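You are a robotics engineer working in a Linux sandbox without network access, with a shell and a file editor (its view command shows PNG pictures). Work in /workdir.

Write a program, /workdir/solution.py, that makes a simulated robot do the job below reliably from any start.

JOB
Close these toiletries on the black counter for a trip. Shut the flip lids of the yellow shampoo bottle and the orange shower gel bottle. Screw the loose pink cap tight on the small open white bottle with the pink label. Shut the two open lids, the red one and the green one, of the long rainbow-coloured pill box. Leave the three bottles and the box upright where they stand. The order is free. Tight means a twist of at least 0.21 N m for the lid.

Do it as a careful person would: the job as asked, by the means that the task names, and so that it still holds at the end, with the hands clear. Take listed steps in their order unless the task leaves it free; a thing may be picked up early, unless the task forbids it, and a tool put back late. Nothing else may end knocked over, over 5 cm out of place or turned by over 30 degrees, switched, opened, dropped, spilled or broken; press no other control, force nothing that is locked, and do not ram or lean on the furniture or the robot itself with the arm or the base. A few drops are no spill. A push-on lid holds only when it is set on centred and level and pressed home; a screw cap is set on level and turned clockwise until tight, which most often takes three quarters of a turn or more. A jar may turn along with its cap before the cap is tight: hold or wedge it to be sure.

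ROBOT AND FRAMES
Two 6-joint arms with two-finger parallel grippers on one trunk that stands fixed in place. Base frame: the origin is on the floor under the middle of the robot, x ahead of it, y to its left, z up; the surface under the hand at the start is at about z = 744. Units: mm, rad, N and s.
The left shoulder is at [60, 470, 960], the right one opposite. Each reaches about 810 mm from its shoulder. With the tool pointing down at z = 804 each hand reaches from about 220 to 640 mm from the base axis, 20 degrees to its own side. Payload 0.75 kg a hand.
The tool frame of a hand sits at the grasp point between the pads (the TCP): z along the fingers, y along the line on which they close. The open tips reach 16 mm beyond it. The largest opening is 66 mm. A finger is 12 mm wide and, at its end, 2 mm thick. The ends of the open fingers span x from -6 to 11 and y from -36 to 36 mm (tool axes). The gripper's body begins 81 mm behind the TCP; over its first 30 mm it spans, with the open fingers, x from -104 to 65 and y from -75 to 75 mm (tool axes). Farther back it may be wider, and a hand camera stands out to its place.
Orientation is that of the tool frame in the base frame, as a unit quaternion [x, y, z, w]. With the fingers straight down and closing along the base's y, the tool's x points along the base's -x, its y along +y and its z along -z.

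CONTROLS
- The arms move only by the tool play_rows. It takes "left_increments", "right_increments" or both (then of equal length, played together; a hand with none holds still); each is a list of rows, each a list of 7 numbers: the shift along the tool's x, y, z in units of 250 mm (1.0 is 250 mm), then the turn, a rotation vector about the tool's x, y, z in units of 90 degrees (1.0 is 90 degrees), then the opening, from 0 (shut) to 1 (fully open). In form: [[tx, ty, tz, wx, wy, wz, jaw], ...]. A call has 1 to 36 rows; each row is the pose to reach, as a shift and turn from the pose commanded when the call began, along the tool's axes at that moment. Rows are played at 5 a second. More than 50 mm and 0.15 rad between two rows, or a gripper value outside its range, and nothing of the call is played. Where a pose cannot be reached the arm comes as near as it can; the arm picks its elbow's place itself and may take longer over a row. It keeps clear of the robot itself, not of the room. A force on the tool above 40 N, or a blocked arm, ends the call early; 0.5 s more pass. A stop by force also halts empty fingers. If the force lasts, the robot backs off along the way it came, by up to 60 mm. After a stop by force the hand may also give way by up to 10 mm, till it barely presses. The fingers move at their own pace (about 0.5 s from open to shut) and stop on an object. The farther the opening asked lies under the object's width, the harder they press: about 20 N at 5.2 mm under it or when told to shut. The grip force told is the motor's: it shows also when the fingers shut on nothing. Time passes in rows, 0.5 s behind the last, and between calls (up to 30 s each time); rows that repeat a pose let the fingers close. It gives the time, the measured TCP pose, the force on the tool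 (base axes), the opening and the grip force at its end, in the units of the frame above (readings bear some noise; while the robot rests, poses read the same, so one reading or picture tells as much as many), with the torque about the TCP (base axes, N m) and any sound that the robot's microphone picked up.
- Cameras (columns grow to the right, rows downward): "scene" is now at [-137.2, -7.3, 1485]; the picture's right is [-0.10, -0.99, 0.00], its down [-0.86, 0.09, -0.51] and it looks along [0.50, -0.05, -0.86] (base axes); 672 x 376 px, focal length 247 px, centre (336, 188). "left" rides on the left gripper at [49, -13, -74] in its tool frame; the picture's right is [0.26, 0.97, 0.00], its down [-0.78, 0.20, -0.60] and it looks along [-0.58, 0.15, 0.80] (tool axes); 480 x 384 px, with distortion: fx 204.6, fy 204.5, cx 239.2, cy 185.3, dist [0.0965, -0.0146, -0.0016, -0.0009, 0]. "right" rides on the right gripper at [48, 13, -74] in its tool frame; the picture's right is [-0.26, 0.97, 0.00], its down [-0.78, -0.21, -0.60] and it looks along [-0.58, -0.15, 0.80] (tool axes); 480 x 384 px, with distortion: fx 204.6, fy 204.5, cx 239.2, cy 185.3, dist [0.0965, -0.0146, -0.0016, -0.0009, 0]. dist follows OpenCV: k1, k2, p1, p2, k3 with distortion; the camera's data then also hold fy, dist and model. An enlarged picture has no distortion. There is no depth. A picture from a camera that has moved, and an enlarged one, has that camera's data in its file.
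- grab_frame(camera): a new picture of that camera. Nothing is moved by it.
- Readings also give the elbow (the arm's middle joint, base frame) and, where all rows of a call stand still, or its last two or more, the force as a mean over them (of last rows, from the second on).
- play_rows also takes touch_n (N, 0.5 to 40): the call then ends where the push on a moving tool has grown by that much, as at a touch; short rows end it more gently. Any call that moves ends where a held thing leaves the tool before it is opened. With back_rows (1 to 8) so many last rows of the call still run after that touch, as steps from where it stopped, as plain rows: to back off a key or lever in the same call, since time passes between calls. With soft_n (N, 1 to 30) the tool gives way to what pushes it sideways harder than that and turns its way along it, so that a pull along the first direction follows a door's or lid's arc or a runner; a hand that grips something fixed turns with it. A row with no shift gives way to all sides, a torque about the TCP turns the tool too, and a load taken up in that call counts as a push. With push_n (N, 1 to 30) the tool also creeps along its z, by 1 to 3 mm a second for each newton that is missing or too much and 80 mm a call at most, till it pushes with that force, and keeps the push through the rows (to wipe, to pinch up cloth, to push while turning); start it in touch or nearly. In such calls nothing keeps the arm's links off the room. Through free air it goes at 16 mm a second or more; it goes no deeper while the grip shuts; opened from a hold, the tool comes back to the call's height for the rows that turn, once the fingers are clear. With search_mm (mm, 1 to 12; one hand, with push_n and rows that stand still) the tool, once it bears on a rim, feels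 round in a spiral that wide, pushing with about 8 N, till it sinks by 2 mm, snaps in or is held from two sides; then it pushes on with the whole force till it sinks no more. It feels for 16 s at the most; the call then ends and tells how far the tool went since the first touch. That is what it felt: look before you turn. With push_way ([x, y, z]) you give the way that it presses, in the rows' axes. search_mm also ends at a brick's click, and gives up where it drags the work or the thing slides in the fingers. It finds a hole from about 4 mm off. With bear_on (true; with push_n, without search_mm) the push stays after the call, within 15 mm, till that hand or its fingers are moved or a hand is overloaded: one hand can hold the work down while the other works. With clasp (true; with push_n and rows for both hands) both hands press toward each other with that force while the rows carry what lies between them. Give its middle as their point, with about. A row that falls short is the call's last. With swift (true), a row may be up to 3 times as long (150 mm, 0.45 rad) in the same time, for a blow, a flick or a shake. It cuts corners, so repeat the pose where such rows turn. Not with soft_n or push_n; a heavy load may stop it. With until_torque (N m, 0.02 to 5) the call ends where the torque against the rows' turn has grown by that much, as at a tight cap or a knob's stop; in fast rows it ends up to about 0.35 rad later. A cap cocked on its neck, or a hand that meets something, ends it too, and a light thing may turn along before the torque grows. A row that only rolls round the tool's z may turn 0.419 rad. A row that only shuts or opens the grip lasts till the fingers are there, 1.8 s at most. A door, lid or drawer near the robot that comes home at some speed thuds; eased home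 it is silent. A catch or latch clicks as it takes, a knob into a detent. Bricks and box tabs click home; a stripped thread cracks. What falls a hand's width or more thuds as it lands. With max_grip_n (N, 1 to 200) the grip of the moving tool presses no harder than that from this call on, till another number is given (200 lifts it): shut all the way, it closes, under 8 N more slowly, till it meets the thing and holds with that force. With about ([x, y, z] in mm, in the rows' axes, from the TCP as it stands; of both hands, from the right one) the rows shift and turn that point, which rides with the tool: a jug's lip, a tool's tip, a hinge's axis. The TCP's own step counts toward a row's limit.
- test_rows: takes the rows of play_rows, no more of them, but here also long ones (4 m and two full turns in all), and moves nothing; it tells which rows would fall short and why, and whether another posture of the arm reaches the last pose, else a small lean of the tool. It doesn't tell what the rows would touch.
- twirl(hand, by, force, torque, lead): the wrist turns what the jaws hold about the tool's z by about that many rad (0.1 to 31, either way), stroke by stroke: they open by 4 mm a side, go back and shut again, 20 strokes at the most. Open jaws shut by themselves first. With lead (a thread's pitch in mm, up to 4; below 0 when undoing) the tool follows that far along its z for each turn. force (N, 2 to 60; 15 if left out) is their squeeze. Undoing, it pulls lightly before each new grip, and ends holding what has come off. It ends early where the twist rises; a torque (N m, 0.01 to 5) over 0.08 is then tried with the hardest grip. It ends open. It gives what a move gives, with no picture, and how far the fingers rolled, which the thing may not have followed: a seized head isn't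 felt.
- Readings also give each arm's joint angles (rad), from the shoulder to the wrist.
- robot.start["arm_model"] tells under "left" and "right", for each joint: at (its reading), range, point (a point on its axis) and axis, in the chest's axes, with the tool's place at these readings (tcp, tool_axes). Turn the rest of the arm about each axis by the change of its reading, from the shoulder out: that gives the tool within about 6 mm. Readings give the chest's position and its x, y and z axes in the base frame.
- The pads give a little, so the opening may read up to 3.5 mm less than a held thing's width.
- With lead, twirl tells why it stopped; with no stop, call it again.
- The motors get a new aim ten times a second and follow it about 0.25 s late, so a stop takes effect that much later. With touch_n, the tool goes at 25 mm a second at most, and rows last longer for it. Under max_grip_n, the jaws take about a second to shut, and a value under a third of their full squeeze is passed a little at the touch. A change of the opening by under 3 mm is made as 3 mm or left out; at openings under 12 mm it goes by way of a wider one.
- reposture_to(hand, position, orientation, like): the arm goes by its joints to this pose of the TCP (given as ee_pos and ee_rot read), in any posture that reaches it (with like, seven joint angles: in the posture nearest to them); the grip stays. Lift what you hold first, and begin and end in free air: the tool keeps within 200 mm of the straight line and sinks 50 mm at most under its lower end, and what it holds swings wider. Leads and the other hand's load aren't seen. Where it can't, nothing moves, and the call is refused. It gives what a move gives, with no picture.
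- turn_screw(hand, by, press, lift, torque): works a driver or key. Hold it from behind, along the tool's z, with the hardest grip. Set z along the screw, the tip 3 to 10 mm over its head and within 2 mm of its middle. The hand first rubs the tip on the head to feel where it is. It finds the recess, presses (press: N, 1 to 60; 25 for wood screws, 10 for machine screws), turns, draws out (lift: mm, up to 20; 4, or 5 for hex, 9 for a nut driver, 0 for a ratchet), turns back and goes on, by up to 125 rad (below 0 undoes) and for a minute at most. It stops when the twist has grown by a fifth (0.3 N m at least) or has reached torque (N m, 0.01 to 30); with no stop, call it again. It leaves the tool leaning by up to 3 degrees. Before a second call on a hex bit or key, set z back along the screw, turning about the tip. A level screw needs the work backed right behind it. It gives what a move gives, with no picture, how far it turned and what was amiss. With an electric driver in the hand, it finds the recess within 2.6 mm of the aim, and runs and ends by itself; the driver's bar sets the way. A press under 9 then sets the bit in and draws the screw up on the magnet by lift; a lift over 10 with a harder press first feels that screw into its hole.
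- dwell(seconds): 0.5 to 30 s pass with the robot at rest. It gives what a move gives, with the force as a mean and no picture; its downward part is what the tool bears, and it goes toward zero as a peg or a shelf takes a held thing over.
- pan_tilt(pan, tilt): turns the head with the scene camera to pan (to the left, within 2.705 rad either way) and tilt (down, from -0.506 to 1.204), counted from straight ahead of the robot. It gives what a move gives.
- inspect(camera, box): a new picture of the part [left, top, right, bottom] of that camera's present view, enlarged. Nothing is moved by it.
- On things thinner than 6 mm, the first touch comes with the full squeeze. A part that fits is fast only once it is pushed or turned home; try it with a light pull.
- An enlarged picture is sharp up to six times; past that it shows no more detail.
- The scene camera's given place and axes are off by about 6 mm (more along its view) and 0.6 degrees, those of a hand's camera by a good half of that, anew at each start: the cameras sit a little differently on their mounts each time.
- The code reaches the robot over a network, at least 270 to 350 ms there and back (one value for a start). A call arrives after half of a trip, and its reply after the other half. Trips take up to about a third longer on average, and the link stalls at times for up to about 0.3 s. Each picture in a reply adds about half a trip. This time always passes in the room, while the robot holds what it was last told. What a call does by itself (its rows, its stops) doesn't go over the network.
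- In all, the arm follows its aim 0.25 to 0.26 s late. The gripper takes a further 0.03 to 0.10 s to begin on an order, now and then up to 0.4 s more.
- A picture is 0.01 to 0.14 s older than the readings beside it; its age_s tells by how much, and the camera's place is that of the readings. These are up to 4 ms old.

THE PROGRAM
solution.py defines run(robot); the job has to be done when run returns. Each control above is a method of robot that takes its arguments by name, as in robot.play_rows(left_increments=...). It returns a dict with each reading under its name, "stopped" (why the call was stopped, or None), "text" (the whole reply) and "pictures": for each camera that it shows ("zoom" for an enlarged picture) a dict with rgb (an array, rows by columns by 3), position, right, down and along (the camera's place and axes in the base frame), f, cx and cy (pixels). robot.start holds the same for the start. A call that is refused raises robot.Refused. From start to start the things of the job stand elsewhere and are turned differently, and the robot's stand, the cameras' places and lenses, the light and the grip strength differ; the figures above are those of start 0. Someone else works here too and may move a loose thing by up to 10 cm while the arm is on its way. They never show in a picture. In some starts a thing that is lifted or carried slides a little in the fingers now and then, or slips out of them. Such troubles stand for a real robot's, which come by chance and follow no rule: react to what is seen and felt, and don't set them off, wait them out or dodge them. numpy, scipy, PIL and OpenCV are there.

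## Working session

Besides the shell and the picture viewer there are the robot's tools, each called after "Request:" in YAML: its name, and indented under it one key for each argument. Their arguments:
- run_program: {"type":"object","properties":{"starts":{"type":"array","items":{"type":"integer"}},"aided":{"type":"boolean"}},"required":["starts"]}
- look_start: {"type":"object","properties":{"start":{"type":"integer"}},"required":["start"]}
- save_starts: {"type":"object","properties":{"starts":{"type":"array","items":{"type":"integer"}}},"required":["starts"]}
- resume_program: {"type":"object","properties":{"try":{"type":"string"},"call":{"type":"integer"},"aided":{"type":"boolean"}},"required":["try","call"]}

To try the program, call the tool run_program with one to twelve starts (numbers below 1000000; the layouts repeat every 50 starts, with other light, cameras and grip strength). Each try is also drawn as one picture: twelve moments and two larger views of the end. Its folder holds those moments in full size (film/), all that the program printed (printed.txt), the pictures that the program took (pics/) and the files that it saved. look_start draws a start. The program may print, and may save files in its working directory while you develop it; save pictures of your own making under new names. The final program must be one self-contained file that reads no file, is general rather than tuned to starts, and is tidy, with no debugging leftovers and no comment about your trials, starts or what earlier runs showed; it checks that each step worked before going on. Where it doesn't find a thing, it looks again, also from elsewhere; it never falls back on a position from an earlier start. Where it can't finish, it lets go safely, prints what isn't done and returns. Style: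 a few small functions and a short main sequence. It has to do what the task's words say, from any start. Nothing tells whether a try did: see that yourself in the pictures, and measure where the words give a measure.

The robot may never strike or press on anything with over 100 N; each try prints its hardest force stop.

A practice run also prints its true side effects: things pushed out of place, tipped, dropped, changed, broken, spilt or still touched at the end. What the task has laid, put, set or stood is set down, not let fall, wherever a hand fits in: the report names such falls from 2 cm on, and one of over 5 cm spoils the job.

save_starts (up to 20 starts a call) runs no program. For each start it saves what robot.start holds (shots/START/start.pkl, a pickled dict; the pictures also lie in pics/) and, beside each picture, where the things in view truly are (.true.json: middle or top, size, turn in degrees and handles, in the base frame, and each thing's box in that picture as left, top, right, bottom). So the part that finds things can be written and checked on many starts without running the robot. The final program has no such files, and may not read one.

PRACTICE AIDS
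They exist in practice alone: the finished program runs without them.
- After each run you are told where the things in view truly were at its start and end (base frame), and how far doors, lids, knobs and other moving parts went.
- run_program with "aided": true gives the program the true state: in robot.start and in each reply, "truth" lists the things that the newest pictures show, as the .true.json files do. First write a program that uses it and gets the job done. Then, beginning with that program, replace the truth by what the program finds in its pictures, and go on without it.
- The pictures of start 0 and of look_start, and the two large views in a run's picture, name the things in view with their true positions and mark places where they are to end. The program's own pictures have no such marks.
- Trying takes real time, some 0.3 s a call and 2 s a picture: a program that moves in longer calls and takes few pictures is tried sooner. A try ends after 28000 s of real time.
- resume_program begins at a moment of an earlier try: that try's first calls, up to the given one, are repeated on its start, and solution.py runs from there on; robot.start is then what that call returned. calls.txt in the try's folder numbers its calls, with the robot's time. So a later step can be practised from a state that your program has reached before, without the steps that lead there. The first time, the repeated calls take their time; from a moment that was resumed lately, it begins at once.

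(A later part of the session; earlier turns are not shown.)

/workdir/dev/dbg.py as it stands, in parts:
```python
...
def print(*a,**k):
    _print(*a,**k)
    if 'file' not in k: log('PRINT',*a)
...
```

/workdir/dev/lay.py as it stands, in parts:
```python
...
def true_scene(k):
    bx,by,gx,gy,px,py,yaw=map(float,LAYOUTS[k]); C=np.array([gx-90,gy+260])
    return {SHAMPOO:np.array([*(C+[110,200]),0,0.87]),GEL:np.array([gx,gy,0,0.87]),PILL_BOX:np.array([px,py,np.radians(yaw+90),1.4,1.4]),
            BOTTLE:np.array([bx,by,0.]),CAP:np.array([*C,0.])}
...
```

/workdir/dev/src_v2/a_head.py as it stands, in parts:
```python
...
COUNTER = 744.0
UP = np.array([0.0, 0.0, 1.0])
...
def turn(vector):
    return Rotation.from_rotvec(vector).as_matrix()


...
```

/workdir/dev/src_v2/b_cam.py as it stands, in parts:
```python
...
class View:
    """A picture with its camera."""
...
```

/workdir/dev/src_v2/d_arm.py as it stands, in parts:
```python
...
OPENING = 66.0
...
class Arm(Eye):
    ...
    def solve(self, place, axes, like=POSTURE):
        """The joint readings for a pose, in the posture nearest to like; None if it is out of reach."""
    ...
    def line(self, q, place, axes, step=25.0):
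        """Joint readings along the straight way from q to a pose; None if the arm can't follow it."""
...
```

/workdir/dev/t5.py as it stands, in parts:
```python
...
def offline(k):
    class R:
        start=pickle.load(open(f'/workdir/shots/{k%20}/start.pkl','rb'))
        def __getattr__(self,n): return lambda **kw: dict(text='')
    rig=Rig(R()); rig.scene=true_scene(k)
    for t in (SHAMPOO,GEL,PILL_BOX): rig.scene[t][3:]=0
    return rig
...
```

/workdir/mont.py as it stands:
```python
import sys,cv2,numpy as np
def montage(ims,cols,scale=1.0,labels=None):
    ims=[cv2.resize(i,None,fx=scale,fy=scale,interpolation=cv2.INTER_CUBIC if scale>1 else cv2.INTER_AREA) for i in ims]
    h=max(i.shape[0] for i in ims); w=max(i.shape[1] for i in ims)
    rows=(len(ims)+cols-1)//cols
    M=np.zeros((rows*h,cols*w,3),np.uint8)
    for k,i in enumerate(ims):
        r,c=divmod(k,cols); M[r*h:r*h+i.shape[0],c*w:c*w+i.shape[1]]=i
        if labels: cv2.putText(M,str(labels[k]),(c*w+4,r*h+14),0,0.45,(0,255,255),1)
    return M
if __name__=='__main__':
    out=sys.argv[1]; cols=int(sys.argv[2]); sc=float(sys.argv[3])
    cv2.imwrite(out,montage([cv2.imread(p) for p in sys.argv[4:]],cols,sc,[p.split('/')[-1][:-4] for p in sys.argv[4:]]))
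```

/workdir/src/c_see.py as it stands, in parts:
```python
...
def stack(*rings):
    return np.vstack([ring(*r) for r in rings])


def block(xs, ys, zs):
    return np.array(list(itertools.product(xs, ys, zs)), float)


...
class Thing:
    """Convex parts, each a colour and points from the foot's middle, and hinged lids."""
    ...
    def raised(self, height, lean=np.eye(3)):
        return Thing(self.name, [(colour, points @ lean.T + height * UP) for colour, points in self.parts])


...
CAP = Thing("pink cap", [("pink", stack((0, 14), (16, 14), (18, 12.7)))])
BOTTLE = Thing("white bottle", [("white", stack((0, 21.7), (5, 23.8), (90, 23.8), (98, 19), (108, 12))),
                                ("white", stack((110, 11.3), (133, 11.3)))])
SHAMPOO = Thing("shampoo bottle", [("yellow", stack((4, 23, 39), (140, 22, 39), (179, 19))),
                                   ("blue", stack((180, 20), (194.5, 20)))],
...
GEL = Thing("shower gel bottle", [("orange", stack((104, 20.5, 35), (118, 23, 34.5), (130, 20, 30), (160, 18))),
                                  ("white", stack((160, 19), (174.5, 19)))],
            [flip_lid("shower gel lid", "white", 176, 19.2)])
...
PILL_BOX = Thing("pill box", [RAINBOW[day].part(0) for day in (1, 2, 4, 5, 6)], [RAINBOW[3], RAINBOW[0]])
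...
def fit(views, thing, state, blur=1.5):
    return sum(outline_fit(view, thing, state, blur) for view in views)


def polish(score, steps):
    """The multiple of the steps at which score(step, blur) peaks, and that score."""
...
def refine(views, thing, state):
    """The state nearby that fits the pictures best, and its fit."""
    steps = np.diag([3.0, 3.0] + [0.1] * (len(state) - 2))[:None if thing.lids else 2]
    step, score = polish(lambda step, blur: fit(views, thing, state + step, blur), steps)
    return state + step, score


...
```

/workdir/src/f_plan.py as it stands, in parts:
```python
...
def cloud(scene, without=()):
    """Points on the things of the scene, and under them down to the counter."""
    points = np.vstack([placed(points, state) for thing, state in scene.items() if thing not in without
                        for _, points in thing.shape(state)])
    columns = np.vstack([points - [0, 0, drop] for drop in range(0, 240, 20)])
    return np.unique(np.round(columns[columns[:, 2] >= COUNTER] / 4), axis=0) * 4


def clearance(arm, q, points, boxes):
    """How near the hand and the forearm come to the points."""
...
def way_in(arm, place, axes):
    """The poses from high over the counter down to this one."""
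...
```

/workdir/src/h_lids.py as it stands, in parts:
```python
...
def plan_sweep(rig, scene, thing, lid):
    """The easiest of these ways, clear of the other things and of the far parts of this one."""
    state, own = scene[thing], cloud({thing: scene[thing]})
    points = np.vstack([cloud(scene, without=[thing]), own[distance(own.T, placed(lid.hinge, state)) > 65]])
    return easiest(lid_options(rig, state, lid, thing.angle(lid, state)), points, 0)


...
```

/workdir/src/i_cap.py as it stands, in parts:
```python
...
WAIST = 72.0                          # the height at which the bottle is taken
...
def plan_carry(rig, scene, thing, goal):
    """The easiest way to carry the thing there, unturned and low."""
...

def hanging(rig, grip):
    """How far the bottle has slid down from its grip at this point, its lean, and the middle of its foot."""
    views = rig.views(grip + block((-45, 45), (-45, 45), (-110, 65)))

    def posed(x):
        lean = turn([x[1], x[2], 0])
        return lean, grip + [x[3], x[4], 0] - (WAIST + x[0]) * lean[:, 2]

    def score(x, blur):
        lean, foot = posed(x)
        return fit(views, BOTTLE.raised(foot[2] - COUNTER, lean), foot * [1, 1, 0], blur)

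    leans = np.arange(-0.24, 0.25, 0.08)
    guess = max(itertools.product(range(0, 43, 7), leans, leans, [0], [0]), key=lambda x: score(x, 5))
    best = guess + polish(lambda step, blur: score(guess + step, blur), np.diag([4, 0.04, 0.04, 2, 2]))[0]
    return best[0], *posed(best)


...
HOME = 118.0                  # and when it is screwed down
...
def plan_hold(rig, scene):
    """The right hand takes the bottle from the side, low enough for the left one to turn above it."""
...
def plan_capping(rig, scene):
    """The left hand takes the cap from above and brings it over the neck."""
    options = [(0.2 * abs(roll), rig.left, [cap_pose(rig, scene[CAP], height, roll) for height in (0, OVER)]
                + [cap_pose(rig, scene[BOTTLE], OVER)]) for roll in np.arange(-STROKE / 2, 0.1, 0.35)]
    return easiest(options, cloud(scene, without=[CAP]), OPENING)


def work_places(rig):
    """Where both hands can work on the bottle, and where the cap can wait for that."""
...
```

View /workdir/tmp/m.png

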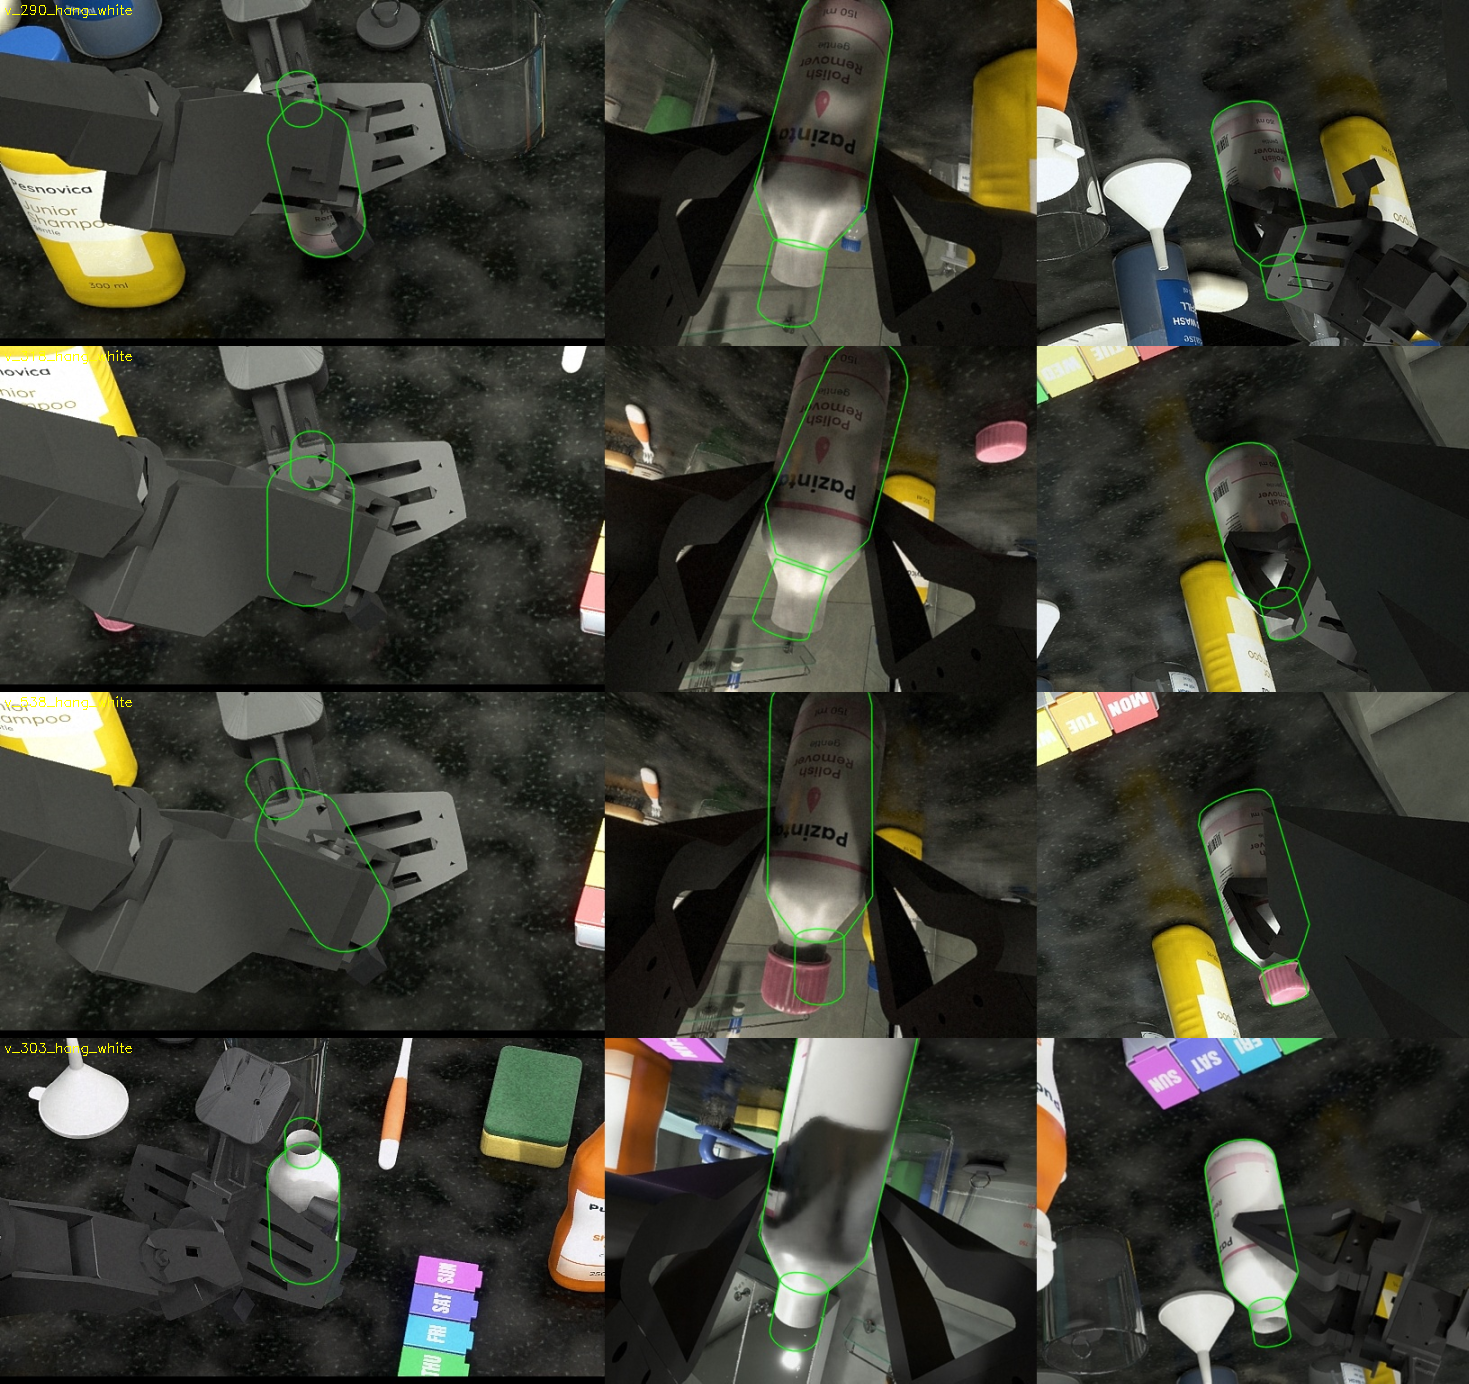

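```bash
cd /workdir && cat dev/vw.py && cat > dev/t12.py <<'EOF'
exec(open('/workdir/dev/vw.py').read())
import glob
np.set_printoptions(precision=1,suppress=True,linewidth=200)
CAPPED=Thing('c',BOTTLE.parts[:1]+CAP.raised(HOME).parts)
def mkview(d):
    v=View.__new__(View); v.__dict__.update(d); v.tints={}; return v
def hang(views,grip,thing,k1,k2):
    def posed(x):
        lean = turn([x[1], x[2], 0])
        return lean, grip + [x[3], x[4], 0] - (WAIST + x[0]) * lean[:, 2]
    def score(x, blur):
        lean, foot = posed(x)
        return fit(views, thing.raised(foot[2] - COUNTER, lean), foot * [1, 1, 0], blur)-k1*abs(x[0])-k2*np.hypot(x[1],x[2])
    leans = np.arange(-0.24, 0.25, 0.08)
    guess = max(itertools.product(range(0, 43, 7), leans, leans, [0], [0]), key=lambda x: score(x, 5))
    step,s=polish(lambda step, blur: score(guess + step, blur), np.diag([4, 0.04, 0.04, 2, 2]))
    best=guess+step
    return best[0],np.degrees(np.hypot(*best[1:3])),s
run=sys.argv[1]; k1,k2=map(float,sys.argv[2:4])
for f in sorted(glob.glob(f'/workdir/runs/{run}/p_*_hang_white.pkl'))[::int(sys.argv[4])]:
    d=pickle.load(open(f,'rb')); grip,axes=min((d['left'],d['right']),key=lambda p:p[0][2]); out=[]
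    thing=BOTTLE if 'pink cap' in d['scene'] else CAPPED
    for slide,lean in ((0,0),(13,0),(15,0.2),(15,-0.2)):
        views=[mkview(v) for v in d['views']]; R=turn(lean*axes[:,1])
        for v in views: v.place=grip+R@(v.place-slide*UP-grip); v.axes=R@v.axes
        out.append('%5.1f %4.1f %.2f'%hang(views,grip,thing,k1,k2))
    print(f[-18:-15],thing.name[0],' | '.join(out),flush=True)
EOF
export OMP_NUM_THREADS=1; (python3 dev/t12.py 029_start27 0.002 0.3 1 > tmp/a.txt &  python3 dev/t12.py 029_start24 0.002 0.3 3 > tmp/b.txt; wait); cat tmp/a.txt; echo; cat tmp/b.txt
```

```text
import os,pickle,sys,glob,time; os.chdir('/workdir/tmp')
for f in sorted(glob.glob('/workdir/src/*.py'))+['/workdir/dev/lay.py']: exec(open(f).read())
sys.path.insert(0,'/workdir'); from mont import montage
np.set_printoptions(suppress=True,linewidth=220,precision=2)
def mkview(d):
    v=View.__new__(View); v.__dict__.update(d); v.tints={}; return v
def draw(v,things):
    im=np.ascontiguousarray(v.rgb[:,:,::-1])
    for thing,state in things:
        for c,p in thing.shape(state):
            cv2.polylines(im,[np.int32(cv2.convexHull(np.float32(v.project(placed(p,state))))*16)],True,(0,255,0),1,cv2.LINE_AA,4)
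    return im
290 w  -1.1  0.1 0.32 |  11.4  1.6 0.32 |  11.5  8.3 0.27 |  11.0  9.7 0.25
294 w  -1.4  2.3 0.32 |   9.3  0.6 0.32 |  10.8  9.8 0.26 |  13.5  9.8 0.24
298 w  -2.3  1.4 0.33 |  10.4  1.1 0.30 |  12.6 13.2 0.22 |  12.5  7.9 0.21
302 w  -2.2  3.6 0.27 |  10.9  3.6 0.25 |  10.0 15.2 0.18 |  12.4  8.1 0.23
306 w   0.0  1.2 0.31 |  10.5  0.6 0.30 |   0.1 19.5 0.05 |  13.2 11.8 0.23
310 w  -0.9  1.2 0.29 |  12.0  1.3 0.27 |  -1.1  0.2 0.14 |   0.8  7.7 0.16
314 w  -1.2  5.6 0.20 |   0.5  4.2 0.19 |   2.6 15.2 0.12 |   0.6  7.0 0.16
318 w   9.6  1.5 0.28 |  13.1  1.4 0.27 |   7.4  0.1 0.11 |  25.7 10.5 0.17
406 w  -1.4  0.2 0.49 |  11.5  0.3 0.47 |  13.4 11.3 0.41 |  13.6 11.7 0.40
410 w  -0.3  1.0 0.49 |  12.7  0.9 0.46 |  14.6 11.5 0.41 |  15.0 11.5 0.41
414 w  -3.5  0.6 0.47 |   9.5  0.4 0.46 |  11.4 10.9 0.40 |  11.7 11.9 0.39
538 c   0.2  0.6 0.52 |  13.3  0.6 0.49 |  15.6 12.0 0.43 |  15.0 11.0 0.43
573 c   1.2  0.5 0.53 |  14.3  0.5 0.50 |  16.2 10.9 0.44 |  16.4 11.8 0.44
577 c   1.3  0.7 0.49 |  14.3  0.7 0.47 |  16.4 10.9 0.41 |  16.2 11.9 0.40
615 c   0.3  0.6 0.59 |  13.3  0.6 0.57 |  15.3 11.3 0.51 |  15.2 11.6 0.50
619 c   0.6  0.7 0.53 |  13.6  0.8 0.50 |  15.7 10.6 0.45 |  15.5 12.2 0.44
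623 c   0.8  1.3 0.52 |  13.8  1.3 0.49 |  15.9 10.4 0.44 |  15.7 12.5 0.43
627 c   0.9  0.6 0.55 |  13.9  0.5 0.52 |  16.0 10.8 0.46 |  15.8 11.9 0.46
631 c   1.7  0.8 0.53 |  14.6  0.8 0.51 |  16.6 10.4 0.45 |  16.5 12.3 0.44
635 c   0.9  1.0 0.52 |  13.9  1.0 0.49 |  16.0 10.5 0.44 |  15.9 12.4 0.43
639 c   1.2  0.8 0.46 |  14.2  0.7 0.44 |  16.2 10.6 0.38 |  16.1 12.1 0.38

283 w  -2.6  1.3 0.64 |  10.5  1.5 0.62 |  12.5 12.8 0.55 |  12.2  9.8 0.58
295 w  -2.6  0.6 0.74 |  10.6  0.6 0.72 |  12.7 11.6 0.66 |  12.4 11.1 0.66
307 w  -3.1  0.7 0.74 |   9.9  0.7 0.73 |  12.0 11.3 0.67 |  11.4 11.4 0.67
319 w  -3.2  0.5 0.85 |   9.8  0.5 0.83 |  12.0 11.4 0.77 |  11.7 11.4 0.77
331 w  -2.0  0.6 0.82 |  11.0  0.6 0.80 |  13.1 11.1 0.74 |  13.0 11.9 0.74
465 c  -1.8  0.2 1.26 |  11.2  0.3 1.24 |  13.3 11.2 1.18 |  13.1 11.7 1.17
477 c  -0.8  0.2 1.26 |  12.2  0.3 1.23 |  14.3 11.3 1.17 |  14.1 11.5 1.17
489 c  -0.2  0.4 1.12 |  12.8  0.4 1.10 |  14.8 11.1 1.04 |  14.9 11.8 1.03
501 c  -0.7  0.3 1.24 |  12.3  0.3 1.21 |  14.3 11.2 1.15 |  14.3 11.6 1.15
```

```bash
cd /workdir && rm -f tmp/m.png && python3 mont.py tmp/m.png 1 0.9 runs/029_start27/v_387_sight_white.jpg runs/029_start27/v_396_confirm_white.jpg $(ls runs/029_start24/v_*_sight_white.jpg | sed -n 4p)
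```

```text
(no output)
```

View /workdir/tmp/m.png

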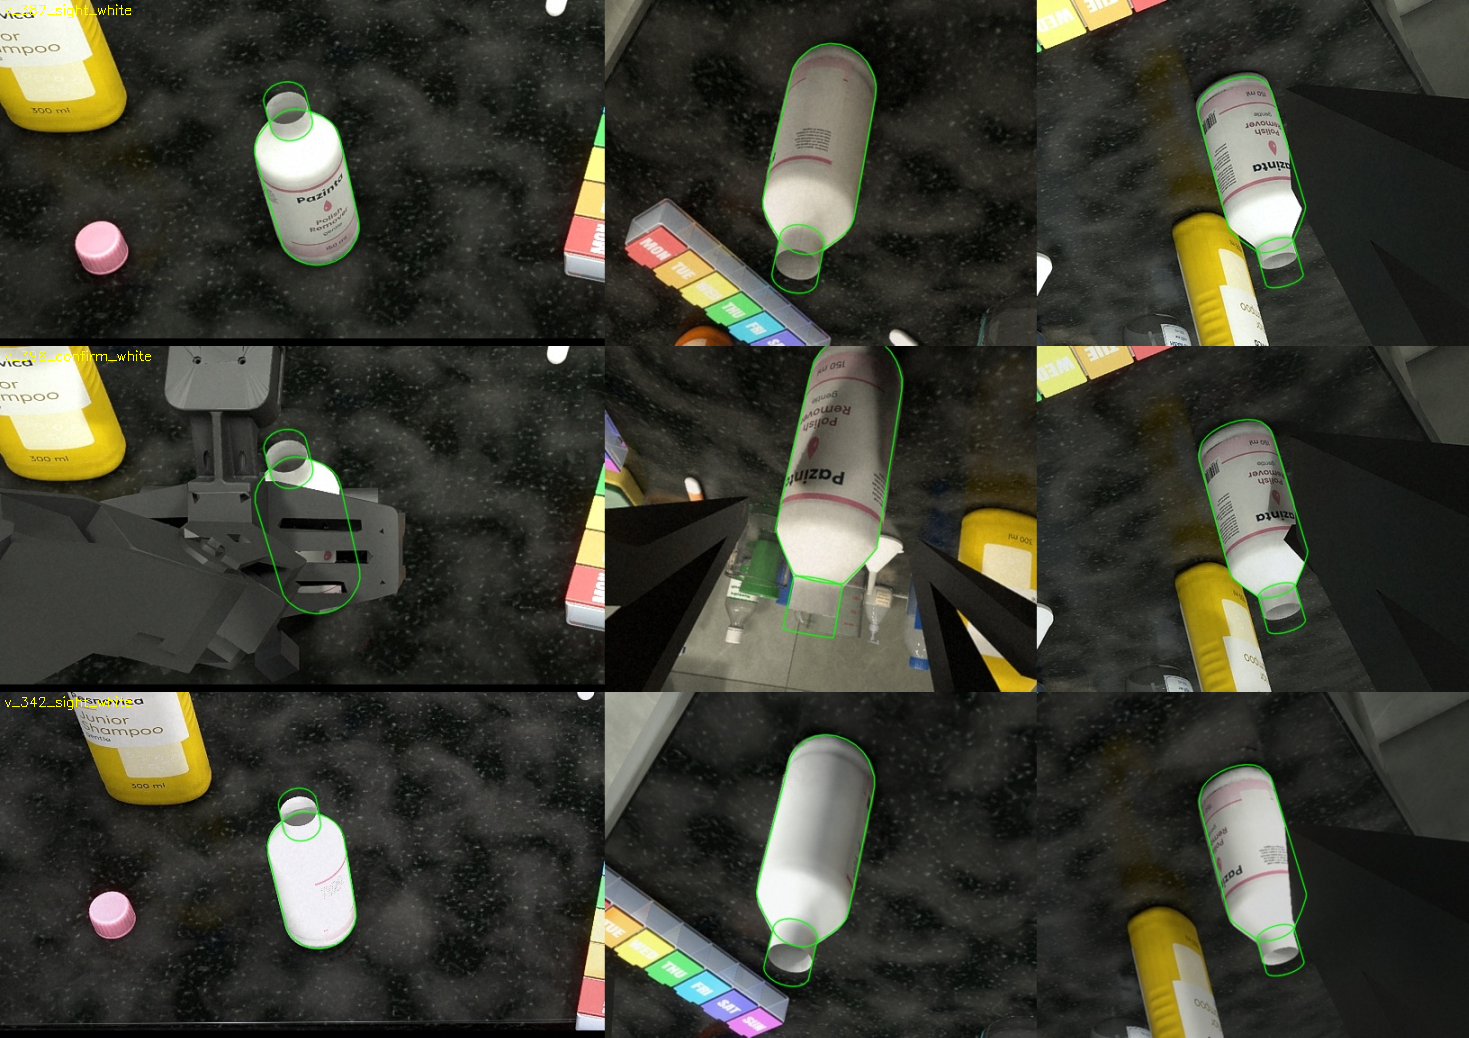

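```bash
cd /workdir && grep -h "SETON" runs/02[0-9]_*/log.txt | awk '{print $2,$3,$5}' | sort | uniq -c | sort -k4 -n | awk '{printf "%s:%s/%s/%s  ",$1,$2,$3,$4}'; echo; grep -l "search_mm" runs/*/log.txt; cat > dev/t13.py <<'EOF'
exec(open('/workdir/dev/vw.py').read())
fs=[f for r in ('025_start2[0-3]','029_start27','024_start6[2-5]') for d in glob.glob('/workdir/runs/'+r) for f in sorted(glob.glob(d+'/p_*_sight_white.pkl'))[1:3]]
S=[]
for f in fs:
    d=pickle.load(open(f,'rb')); views=[mkview(v) for v in d['views']]
    if 'white bottle' not in d['scene']: continue
    st,s=refine(views,BOTTLE,d['scene']['white bottle'])
    if s<0.7: continue
    row=[]
    for top in (121,123,124,125,126,127,129,133):
        t=Thing('b',[BOTTLE.parts[0],('white',stack((110,11.3),(top,11.3)))])
        row.append(refine(views,t,st)[1])
    S.append(row)
print(len(S),np.mean(S,0).round(3).tolist())
EOF
OMP_NUM_THREADS=1 python3 dev/t13.py
```

```text
1:True/searched/120.2  1:True/searched/120.4  1:True/searched/120.9  1:True/direct/121.1  1:True/direct/121.2  2:True/searched/121.2  1:True/direct/121.3  1:True/direct/121.4  2:True/searched/121.5  1:True/direct/121.6  1:True/searched/121.6  1:True/searched/121.8  2:True/direct/121.8  1:True/searched/122.0  2:True/direct/122.0  1:True/direct/122.1  1:True/direct/122.3  1:True/searched/122.3  1:True/direct/122.4  1:True/direct/122.6  1:True/direct/122.7  1:True/searched/122.7  3:True/direct/122.8  1:True/searched/123.4  1:True/searched/123.6  1:True/direct/123.8  
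runs/017_start59/log.txt
runs/022_start50/log.txt
runs/022_start53/log.txt
runs/023_start1/log.txt
runs/023_start12/log.txt
runs/023_start2/log.txt
runs/023_start4/log.txt
runs/023_start6/log.txt
runs/023_start7/log.txt
runs/024_start62/log.txt
runs/024_start65/log.txt
runs/024_start69/log.txt
runs/025_start22/log.txt
runs/025_start23/log.txt
runs/025_start27/log.txt
runs/025_start29/log.txt
runs/029_start24/log.txt
18 [1.132, 1.187, 1.222, 1.238, 1.226, 1.192, 1.133, 1.099]
```

```bash
cd /workdir && for r in 025_start22 025_start27 029_start24 024_start62 024_start65; do echo == $r; grep -B5 -A2 "search_mm" runs/$r/log.txt | grep -v TRUTH | cut -c1-330 | head -9; done
```

```text
== 025_start22
#319 493.6 play_1 l [302.7 144.2 918. ] err [ 1.8 -2.1  1.5] 0.4 tilt 0.4 F [-4.1  6.9  0.5] Mz -0.01 w 25.9 g 33.1 q6 2.74   
#320 494.8 play_2 l [299. 147. 907.] err [-1.8  0.8 -0.5] 0.2 tilt 0.2 F [ 3.2 -2.1  6.7] Mz -0.05 w 25.9 g 33.1 q6 2.74   
#321 495.9 play_1 l [300.3 146.6 901.6] err [-0.6  0.4 -0.9] 0.3 tilt 0.3 F [ 1.7 -3.5  5.9] Mz -0.01 w 25.9 g 33.1 q6 2.74   
#322 496.9 play_1 l [301.7 146.8 898.3] err [ 0.8  0.5 -0.2] 0.3 tilt 0.3 F [ 1.3 -2.8  5.7] Mz -0.02 w 25.9 g 33.3 q6 2.73   
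#323 498.9 play_5 l [303.3 146.3 897.6] err [2.4 0.  6.1] 0.7 tilt 0.7 F [ 7.  -5.6 19.1] Mz -0.12 w 25.9 g 33.2 q6 2.74   
#324 503.1 play_8 l [301.3 145.5 886. ]  tilt 0.2 F [-0.5 -1.5  0.6] Mz 0.01 w 25.9 g 32.4 q6 2.74 {'push_n': 4, 'search_mm': 4} the left tool went since the first touch: [-1.8, 0.0, -11.7] stopped in row 8 (left hand): it sank and bears again, or is held from two sides; the commanded pose is now th
   SETON True searched rim 121.5
#325 504.2 play_1 l [301.9 146.1 885.5]  tilt 0.3 F [ 3.5 -3.2 13.8] Mz 0.01 w 25.9 g 32.7 q6 2.74   
== 025_start27
#445 682.0 play_1 l [333.2 166.2 917.4] err [-1.  -0.8  0.9] 0.2 tilt 0.1 F [ 1.  -0.9  6.2] Mz 0.0 w 26.1 g 28.2 q6 2.76   
#446 683.1 play_1 l [333.3 165.9 909.9] err [-0.9 -1.   2.4] 0.3 tilt 0.3 F [ 0.2 -1.3  6. ] Mz 0.05 w 26.1 g 27.9 q6 2.76   
#447 684.2 play_1 l [334.4 167.9 901.7] err [ 0.2  0.9 -0.8] 0.3 tilt 0.3 F [ 0.4 -2.   6.7] Mz 0.03 w 26.1 g 28.0 q6 2.75   
#448 685.3 play_1 l [334.9 165.5 898.4] err [ 0.7 -1.5 -0.1] 0.1 tilt 0.0 F [-7.1 10.9 -0.3] Mz -0.01 w 26.1 g 28.0 q6 2.75   
#449 687.2 play_5 l [335.6 164.6 897.9] err [ 1.3 -2.4  6.4] 0.4 tilt 0.4 F [ 5.2 -5.8 17.9] Mz 0.06 w 26.1 g 28.3 q6 2.75   
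#450 695.2 play_8 l [333.3 167.7 886. ]  tilt 1.1 F [-1.8  0.4  0.4] Mz 0.02 w 26.1 g 27.8 q6 2.75 {'push_n': 4, 'search_mm': 4} the left tool went since the first touch: [-2.2, 3.1, -11.7] stopped in row 8 (left hand): it sank and bears again, or is held from two sides; the commanded pose is now th
   SETON True searched rim 121.5
#451 696.4 play_1 l [334.7 166.8 886.3]  tilt 0.9 F [-11.1  14.2   5.9] Mz -0.07 w 26.1 g 27.6 q6 2.75   
== 029_start24
#382 528.6 play_1 l [330.4 112.7 917.7] err [ 1.  -0.5  1.2] 0.2 tilt 0.1 F [-9.9 14.6 -1.8] Mz 0.01 w 26.1 g 20.4 q6 2.75   
#383 529.8 play_2 l [329.2 113.4 907.6] err [-0.2  0.3  0.1] 0.4 tilt 0.3 F [ 2.4 -2.4  6.3] Mz 0.01 w 26.1 g 20.1 q6 2.75   
#384 530.8 play_1 l [329.  113.3 901.3] err [-0.4  0.1 -1.2] 0.6 tilt 0.5 F [-1.6  0.8  3.3] Mz 0.01 w 26.1 g 19.8 q6 2.75   
#385 531.9 play_1 l [330.2 112.4 898.5] err [ 0.8 -0.8  0. ] 0.3 tilt 0.3 F [ 3.8 -4.2  6.2] Mz 0.1 w 26.1 g 20.3 q6 2.75   
#386 533.7 play_5 l [330.7 111.8 897.4] err [ 1.2 -1.4  5.9] 0.7 tilt 0.7 F [  9.2 -11.   18.2] Mz -0.02 w 26.3 g 19.8 q6 2.75   
#387 542.0 play_8 l [325.9 113.8 886.8]  tilt 0.5 F [-1.9  1.9 -1.4] Mz 0.0 w 26.3 g 19.9 q6 2.76 {'push_n': 4, 'search_mm': 4} the left tool went since the first touch: [-5.0, 2.4, -11.5] stopped in row 8 (left hand): it sank and bears again, or is held from two sides; the commanded pose is now th
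   SETON True searched rim 122.3
#388 543.1 play_1 l [326.  113.7 886.2]  tilt 0.4 F [-13.1  15.5   4.6] Mz -0.02 w 26.3 g 19.8 q6 2.76   
== 024_start62
#317 503.5 play_1 l [332.3 173.1 916.5] err [ 0.8 -0.9  0. ] 0.1 tilt 0.0 F [-9.  11.4  0.3] Mz -0.05 w 26.3 g 33.3 q6 2.85   
#318 504.7 play_1 l [330.8 174.1 906.4] err [-0.7  0.2 -1.1] 0.5 tilt 0.2 F [ 2.8 -1.5  6.6] Mz 0.02 w 26.3 g 33.0 q6 2.85   
#319 505.9 play_1 l [330.2 173.8 901.2] err [-1.3 -0.2 -1.3] 0.3 tilt 0.3 F [ 3.4 -2.1  5.3] Mz -0.08 w 26.3 g 32.4 q6 2.85   
#320 507.0 play_1 l [331.2 174.3 898.3] err [-0.3  0.3 -0.2] 0.3 tilt 0.3 F [-3.   1.7  3.5] Mz 0.05 w 26.3 g 32.9 q6 2.85   
#321 508.9 play_5 l [332.5 173.4 895.7] err [ 1.  -0.6  4.2] 0.3 tilt 0.3 F [ 2.2 -3.  14.1] Mz 0.01 w 26.3 g 33.2 q6 2.85   
#322 518.1 play_8 l [331.2 176.6 884.7]  tilt 1.2 F [-0.4 -0.5  0.8] Mz -0.03 w 26.3 g 33.1 q6 2.83 {'push_n': 4, 'search_mm': 4} the left tool went since the first touch: [-1.2, 3.4, -11.3] stopped in row 8 (left hand): it sank and bears again, or is held from two sides; the commanded pose is now th
   SETON True searched rim 120.2
#323 519.2 play_1 l [331.7 175.  884.7]  tilt 0.7 F [-10.9  11.8   5. ] Mz 0.05 w 26.3 g 33.2 q6 2.84   
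== 024_start65
#317 497.0 play_1 l [284.8 111.9 917.2] err [ 1.1 -1.8  0.7] 0.4 tilt 0.2 F [-5.6  9.5  0.9] Mz 0.06 w 26.4 g 25.6 q6 2.71   
#318 498.0 play_1 l [282. 115. 906.] err [-1.7  1.3 -1.5] 0.3 tilt 0.3 F [ 0.1 -2.5  5.3] Mz -0.05 w 26.4 g 25.7 q6 2.71   
#319 499.1 play_1 l [282.6 114.9 900.3] err [-1.2  1.2 -2.2] 0.7 tilt 0.7 F [-3.   4.2  3.2] Mz -0.05 w 26.4 g 26.4 q6 2.71   
#320 500.3 play_1 l [285.8 112.8 899.7] err [ 2.1 -0.9  1.2] 0.7 tilt 0.5 F [ 0.5 -2.   5.3] Mz 0.01 w 26.4 g 26.0 q6 2.71   
#321 502.6 play_6 l [285.4 111.9 897.1] err [ 1.7 -1.8  5.6] 0.7 tilt 0.7 F [ 6.2 -6.5 15.2] Mz 0.04 w 26.4 g 26.0 q6 2.71   
#322 508.4 play_8 l [287.3 110.2 887.2]  tilt 1.0 F [-2.5  5.1 -1.7] Mz -0.02 w 26.4 g 25.7 q6 2.70 {'push_n': 4, 'search_mm': 4} the left tool went since the first touch: [1.8, -1.4, -10.5] stopped in row 8 (left hand): it sank and bears again, or is held from two sides; the commanded pose is now th
   SETON True searched rim 122.7
#323 509.5 play_1 l [286.8 110.2 887. ]  tilt 1.4 F [  7.1 -11.9  11.7] Mz -0.08 w 26.4 g 25.7 q6 2.71   
```

```bash
cd /workdir && sed -i 's/("white", stack((110, 11.3), (133, 11.3)))/("white", stack((110, 11.3), (125, 11.3)))/' src/c_see.py && export OMP_NUM_THREADS=1; (python3 dev/t12.py 029_start27 0.002 0.3 1 > tmp/a.txt &  python3 dev/t12.py 029_start24 0.002 0.3 3 > tmp/b.txt; wait); head -11 tmp/a.txt; echo; head -5 tmp/b.txt
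```

```text
290 w  -3.7  1.4 0.35 |   9.2  1.4 0.34 |  10.8 11.8 0.29 |  11.5 10.6 0.29
294 w  -0.9  1.0 0.34 |   9.9  0.8 0.36 |  11.0 10.7 0.31 |  12.9  9.9 0.27
298 w  -2.2  1.7 0.33 |  10.3  1.4 0.31 |  12.2 10.1 0.26 |  13.0 10.2 0.25
302 w  -1.6  1.5 0.33 |  11.4  1.9 0.31 |  12.9 14.3 0.19 |  12.4  8.0 0.23
306 w   0.6  1.1 0.33 |  13.7  1.1 0.30 |   0.0 18.9 0.10 |  13.1 11.6 0.25
310 w  -1.0  1.4 0.31 |  12.0  1.4 0.28 |   1.4  0.5 0.15 |  10.3  7.8 0.17
314 w  -1.1  5.2 0.20 |   9.5  4.8 0.20 |  -0.1 18.6 0.03 |   0.6  6.7 0.14
318 w   0.9  1.4 0.34 |  13.8  1.5 0.31 |   0.5  1.1 0.12 |  16.3 12.2 0.25
406 w   0.2  0.3 0.55 |  13.3  0.3 0.53 |  15.2 11.2 0.47 |  13.9 11.8 0.46
410 w  -0.1  1.0 0.54 |  12.8  0.9 0.52 |  14.7 11.4 0.46 |  15.2 11.5 0.46
414 w  -0.6  0.1 0.54 |  12.3  0.2 0.51 |  14.0 11.1 0.45 |  14.1 11.8 0.45

283 w  -2.1  1.6 0.70 |  10.9  1.4 0.69 |  13.1 12.8 0.62 |  12.8 10.0 0.64
295 w  -2.2  0.5 0.77 |  10.8  0.5 0.75 |  12.9 11.4 0.69 |  12.6 11.4 0.69
307 w  -2.6  0.7 0.83 |  10.3  0.7 0.82 |  12.5 11.2 0.76 |  12.0 11.6 0.76
319 w  -2.8  0.5 0.89 |  10.1  0.5 0.88 |  12.3 11.2 0.82 |  11.9 11.7 0.82
331 w  -0.7  0.4 0.94 |  12.2  0.5 0.92 |  14.2 11.1 0.86 |  14.1 11.8 0.85
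```

```bash
cd /workdir && python3 - <<'EOF'
p='src/i_cap.py'; s=open(p).read()
s=s.replace('''def hanging(rig, grip):
    """How far the bottle has slid down from its grip at this point, its lean, and the middle of its foot."""
    views = rig.views(grip + block((-45, 45), (-45, 45), (-110, 65)))
''','''def hanging(rig, grip):
    """How far the bottle has slid down from its grip at this point, its lean, and the middle of its foot."""
    views = rig.views(grip + block((-45, 45), (-45, 45), (-110, 65)))
    bottle = BOTTLE if CAP in rig.scene else CAPPED
''')
s=s.replace('''        return fit(views, BOTTLE.raised(foot[2] - COUNTER, lean), foot * [1, 1, 0], blur)
''','''        doubt = 0.002 * abs(x[0]) + 0.3 * np.hypot(x[1], x[2])
        return fit(views, bottle.raised(foot[2] - COUNTER, lean), foot * [1, 1, 0], blur) - doubt
''')
open(p,'w').write(s)
p='src/c_see.py'; s=open(p).read()
s=s.replace('''SHAMPOO = Thing(''','''CAPPED = Thing("capped bottle", BOTTLE.parts[:1] + CAP.raised(118).parts)
SHAMPOO = Thing(''')
open(p,'w').write(s)
EOF
cat > dev/t14.py <<'EOF'
__name__='x'; exec(open('/workdir/dev/t5.py').read())
_hb=hand_boxes
def room_of(plan,points):
    c,arm,stops=plan
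    if arm is None: return '  -' if c==0 else 'INF'
    st=way_in(arm,*stops[0])+stops[1:]+way_in(arm,*stops[-1])[1::-1]
    path=[arm.solve(*st[0])]
    for place,axes in st[1:]: path+=arm.line(path[-1],place,axes,35)
    return '%3d(%4.1f)'%(min(99,min(clearance(arm,q,points,_hb(OPENING)) for q in path)),c)
if os.environ.get('OPEN'): hand_boxes=lambda o:_hb(OPENING)
for k in map(int,sys.argv[1:]):
    rig=offline(k); rig.scene=true_scene(k); out=['%2d'%k]
    for t in (SHAMPOO,GEL,PILL_BOX):
        for i,lid in enumerate(t.lids):
            st=rig.scene[t]; out+=[room_of(plan_sweep(rig,rig.scene,t,lid),cloud(rig.scene,without=[t]))]; st[3+i]=0
    home=rig.scene[BOTTLE]; sc=rig.scene
    spot,wait=work_places(rig); out+=['|']
    out+=[room_of(plan_carry(rig,sc,CAP,wait),cloud(sc,without=[CAP]))]; sc[CAP]=wait
    out+=[room_of(plan_carry(rig,sc,BOTTLE,spot),cloud(sc,without=[BOTTLE]))]; sc[BOTTLE]=spot
    out+=[room_of(plan_hold(rig,sc),cloud(sc,without=[BOTTLE])),room_of(plan_capping(rig,sc),cloud(sc,without=[CAP]))]; sc.pop(CAP)
    out+=[room_of(plan_carry(rig,sc,BOTTLE,home),cloud(sc,without=[BOTTLE]))]
    print(*out,flush=True)
EOF
export OMP_NUM_THREADS=1 OPEN=1; (timeout 560 python3 dev/t14.py $(seq 0 14) > tmp/a.txt & timeout 560 python3 dev/t14.py $(seq 15 29) > tmp/b.txt; wait); cat tmp/a.txt tmp/b.txt
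```

```text
 0  99( 3.6)  98( 4.2)  26( 3.1)  23( 3.2) |  43( 0.4)  26( 1.4)  24( 2.1)  31( 1.4)  26( 1.4)
 1  99( 3.9)  99( 3.9)  49( 3.0)  26( 6.4) |  19( 2.7)  49( 2.0)  36( 1.4)  30( 0.8)  49( 2.0)
 2  99( 2.1)  99( 3.5)  32( 5.1)  55( 4.4) |  31( 2.0)  41( 0.2)  25( 3.3)  19( 2.2)  41( 0.2)
 3  99( 3.6)  99( 4.2)  29( 4.7)  76( 3.3) |  33( 0.5)  25( 3.3)  33( 1.3)  38( 0.7)  25( 3.3)
 4  99( 5.4)  99( 4.6)  25( 7.2)  31( 3.2) |  38( 2.5)  36( 3.1)  36( 0.8)  28( 2.1)  41( 3.1)
 5  99( 4.5)  99( 5.8)  18( 4.3)  41( 1.9) |  33( 2.3)  86( 0.3)  37( 0.6)  33( 1.1)  89( 0.3)
 6  99( 3.9)  99( 3.9)  23( 5.1)  28( 7.1) |  32( 1.2)  63( 2.0)  38( 0.3)  30( 0.5)  63( 2.0)
 7  99( 4.0)  99( 6.0)  25( 6.8)  31( 6.2) |  19( 4.4)  57( 0.2)  35( 1.6)  33( 1.8)  57( 0.2)
 8  99( 2.1)  99( 3.5)  22( 7.0)  23( 3.0) |  28( 3.1)  53( 5.2)  34( 0.3)  27( 0.8)  53( 5.2)
 9  99( 3.6)  99( 4.2)  23( 6.9)  27( 4.8) |  27( 0.9)  83( 0.5)  36( 1.0)  20( 2.2)  87( 0.5)
10  99( 3.0)  99( 5.4)  27( 6.5)  44( 6.9) |  31( 0.6)  45( 0.7)  32( 1.4)  28( 0.7)  45( 0.7)
11  99( 3.6)  99( 4.2)  50( 5.2)  45( 4.1) |  18( 2.5)  48( 0.3)  19( 5.1)  19( 2.2)  48( 0.3)
12  99( 3.6)  99( 4.2)  30( 4.8)  40( 4.8) |  40( 2.6)  32( 2.2)  22( 3.2)  16( 2.9)  32( 2.2)
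13  99( 3.6)  99( 4.2)  21( 3.9)  20( 6.1) |  33( 0.4)  30( 1.8)  30( 1.3)  33( 0.4)  30( 1.8)
14  99( 3.6)  93( 4.2)  35( 2.7)  41( 2.4) |  32( 0.6)  33( 1.3)  24( 1.6)  38( 0.8)  33( 1.3)
15  99( 2.1)  99( 3.6)  19( 6.4)  25( 3.1) |  45( 0.4)  74( 2.3)  35( 0.3)  32( 0.5)  99( 2.3)
16  99( 2.1)  99( 3.5)  25( 5.3)  36( 2.3) |  25( 2.3)  87( 1.5)  33( 0.3)  25( 1.5)  98( 1.5)
17  99( 3.6)  92( 4.2)  22( 3.1)  61( 1.7) |  39( 0.4)  30( 3.2)  36( 0.3)  34( 0.5)  30( 3.2)
18  99( 5.4)  99( 4.6)  30( 3.4)  49( 2.7) |  37( 2.5)  49( 0.6)  35( 0.4)  36( 0.5)  49( 0.6)
19  99( 2.9)  99( 2.3)  30( 4.6)  51( 2.3) |  34( 0.5)  38( 0.9)  38( 0.3)  35( 0.9)  38( 0.9)
20  99( 3.0)  99( 5.4)  25( 5.5)  33( 4.4) |  26( 2.2)  48( 0.6)  10( 7.9)  14( 4.0)  48( 0.6)
21  99( 4.5)  99( 5.8)  29( 3.4)  28( 6.3) |  25( 2.6)  32( 0.7)  28( 2.7)  22( 1.6)  32( 0.7)
22  99( 2.1)  99( 3.5)  29( 4.9)  27(11.7) |  23( 3.2)  44( 0.8)  34( 0.5)  19( 2.1)  44( 0.8)
23  99( 3.6)  99( 4.2)  30( 2.2)  45( 1.7) |  46( 0.3)  36( 3.3)  35( 0.3)  38( 0.4)  36( 3.3)
24  99( 3.9)  99( 3.9)  52( 3.2)  93( 2.6) |  27( 2.0)  33( 5.7)  29( 0.6)  36( 0.7)  33( 5.7)
25  99( 3.0)  99( 5.4)  34( 6.4)  45( 4.3) |  47( 2.3)  25( 1.8)  24( 3.2)  12( 4.1)  25( 1.8)
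26  99( 4.5)  99( 5.8)  28( 3.5)  26( 4.9) |  27( 1.2)  31( 0.8)  29( 2.0)  33( 0.8)  31( 0.8)
27  99( 3.0)  99( 5.4)  29( 7.6)  50( 4.6) |  28( 0.8)  41( 0.4)  16( 6.0)  22( 1.4)  41( 0.4)
28  99( 3.6)  98( 4.2)  17( 4.6)  30( 4.3) |  41( 0.4)  26( 1.5)  23( 2.7)  27( 1.1)  26( 1.5)
29  99( 4.5)  99( 5.8)  27( 7.8) INF |  22( 2.2)  66( 0.8)  30( 1.7)  24( 2.0)  66( 0.8)
```

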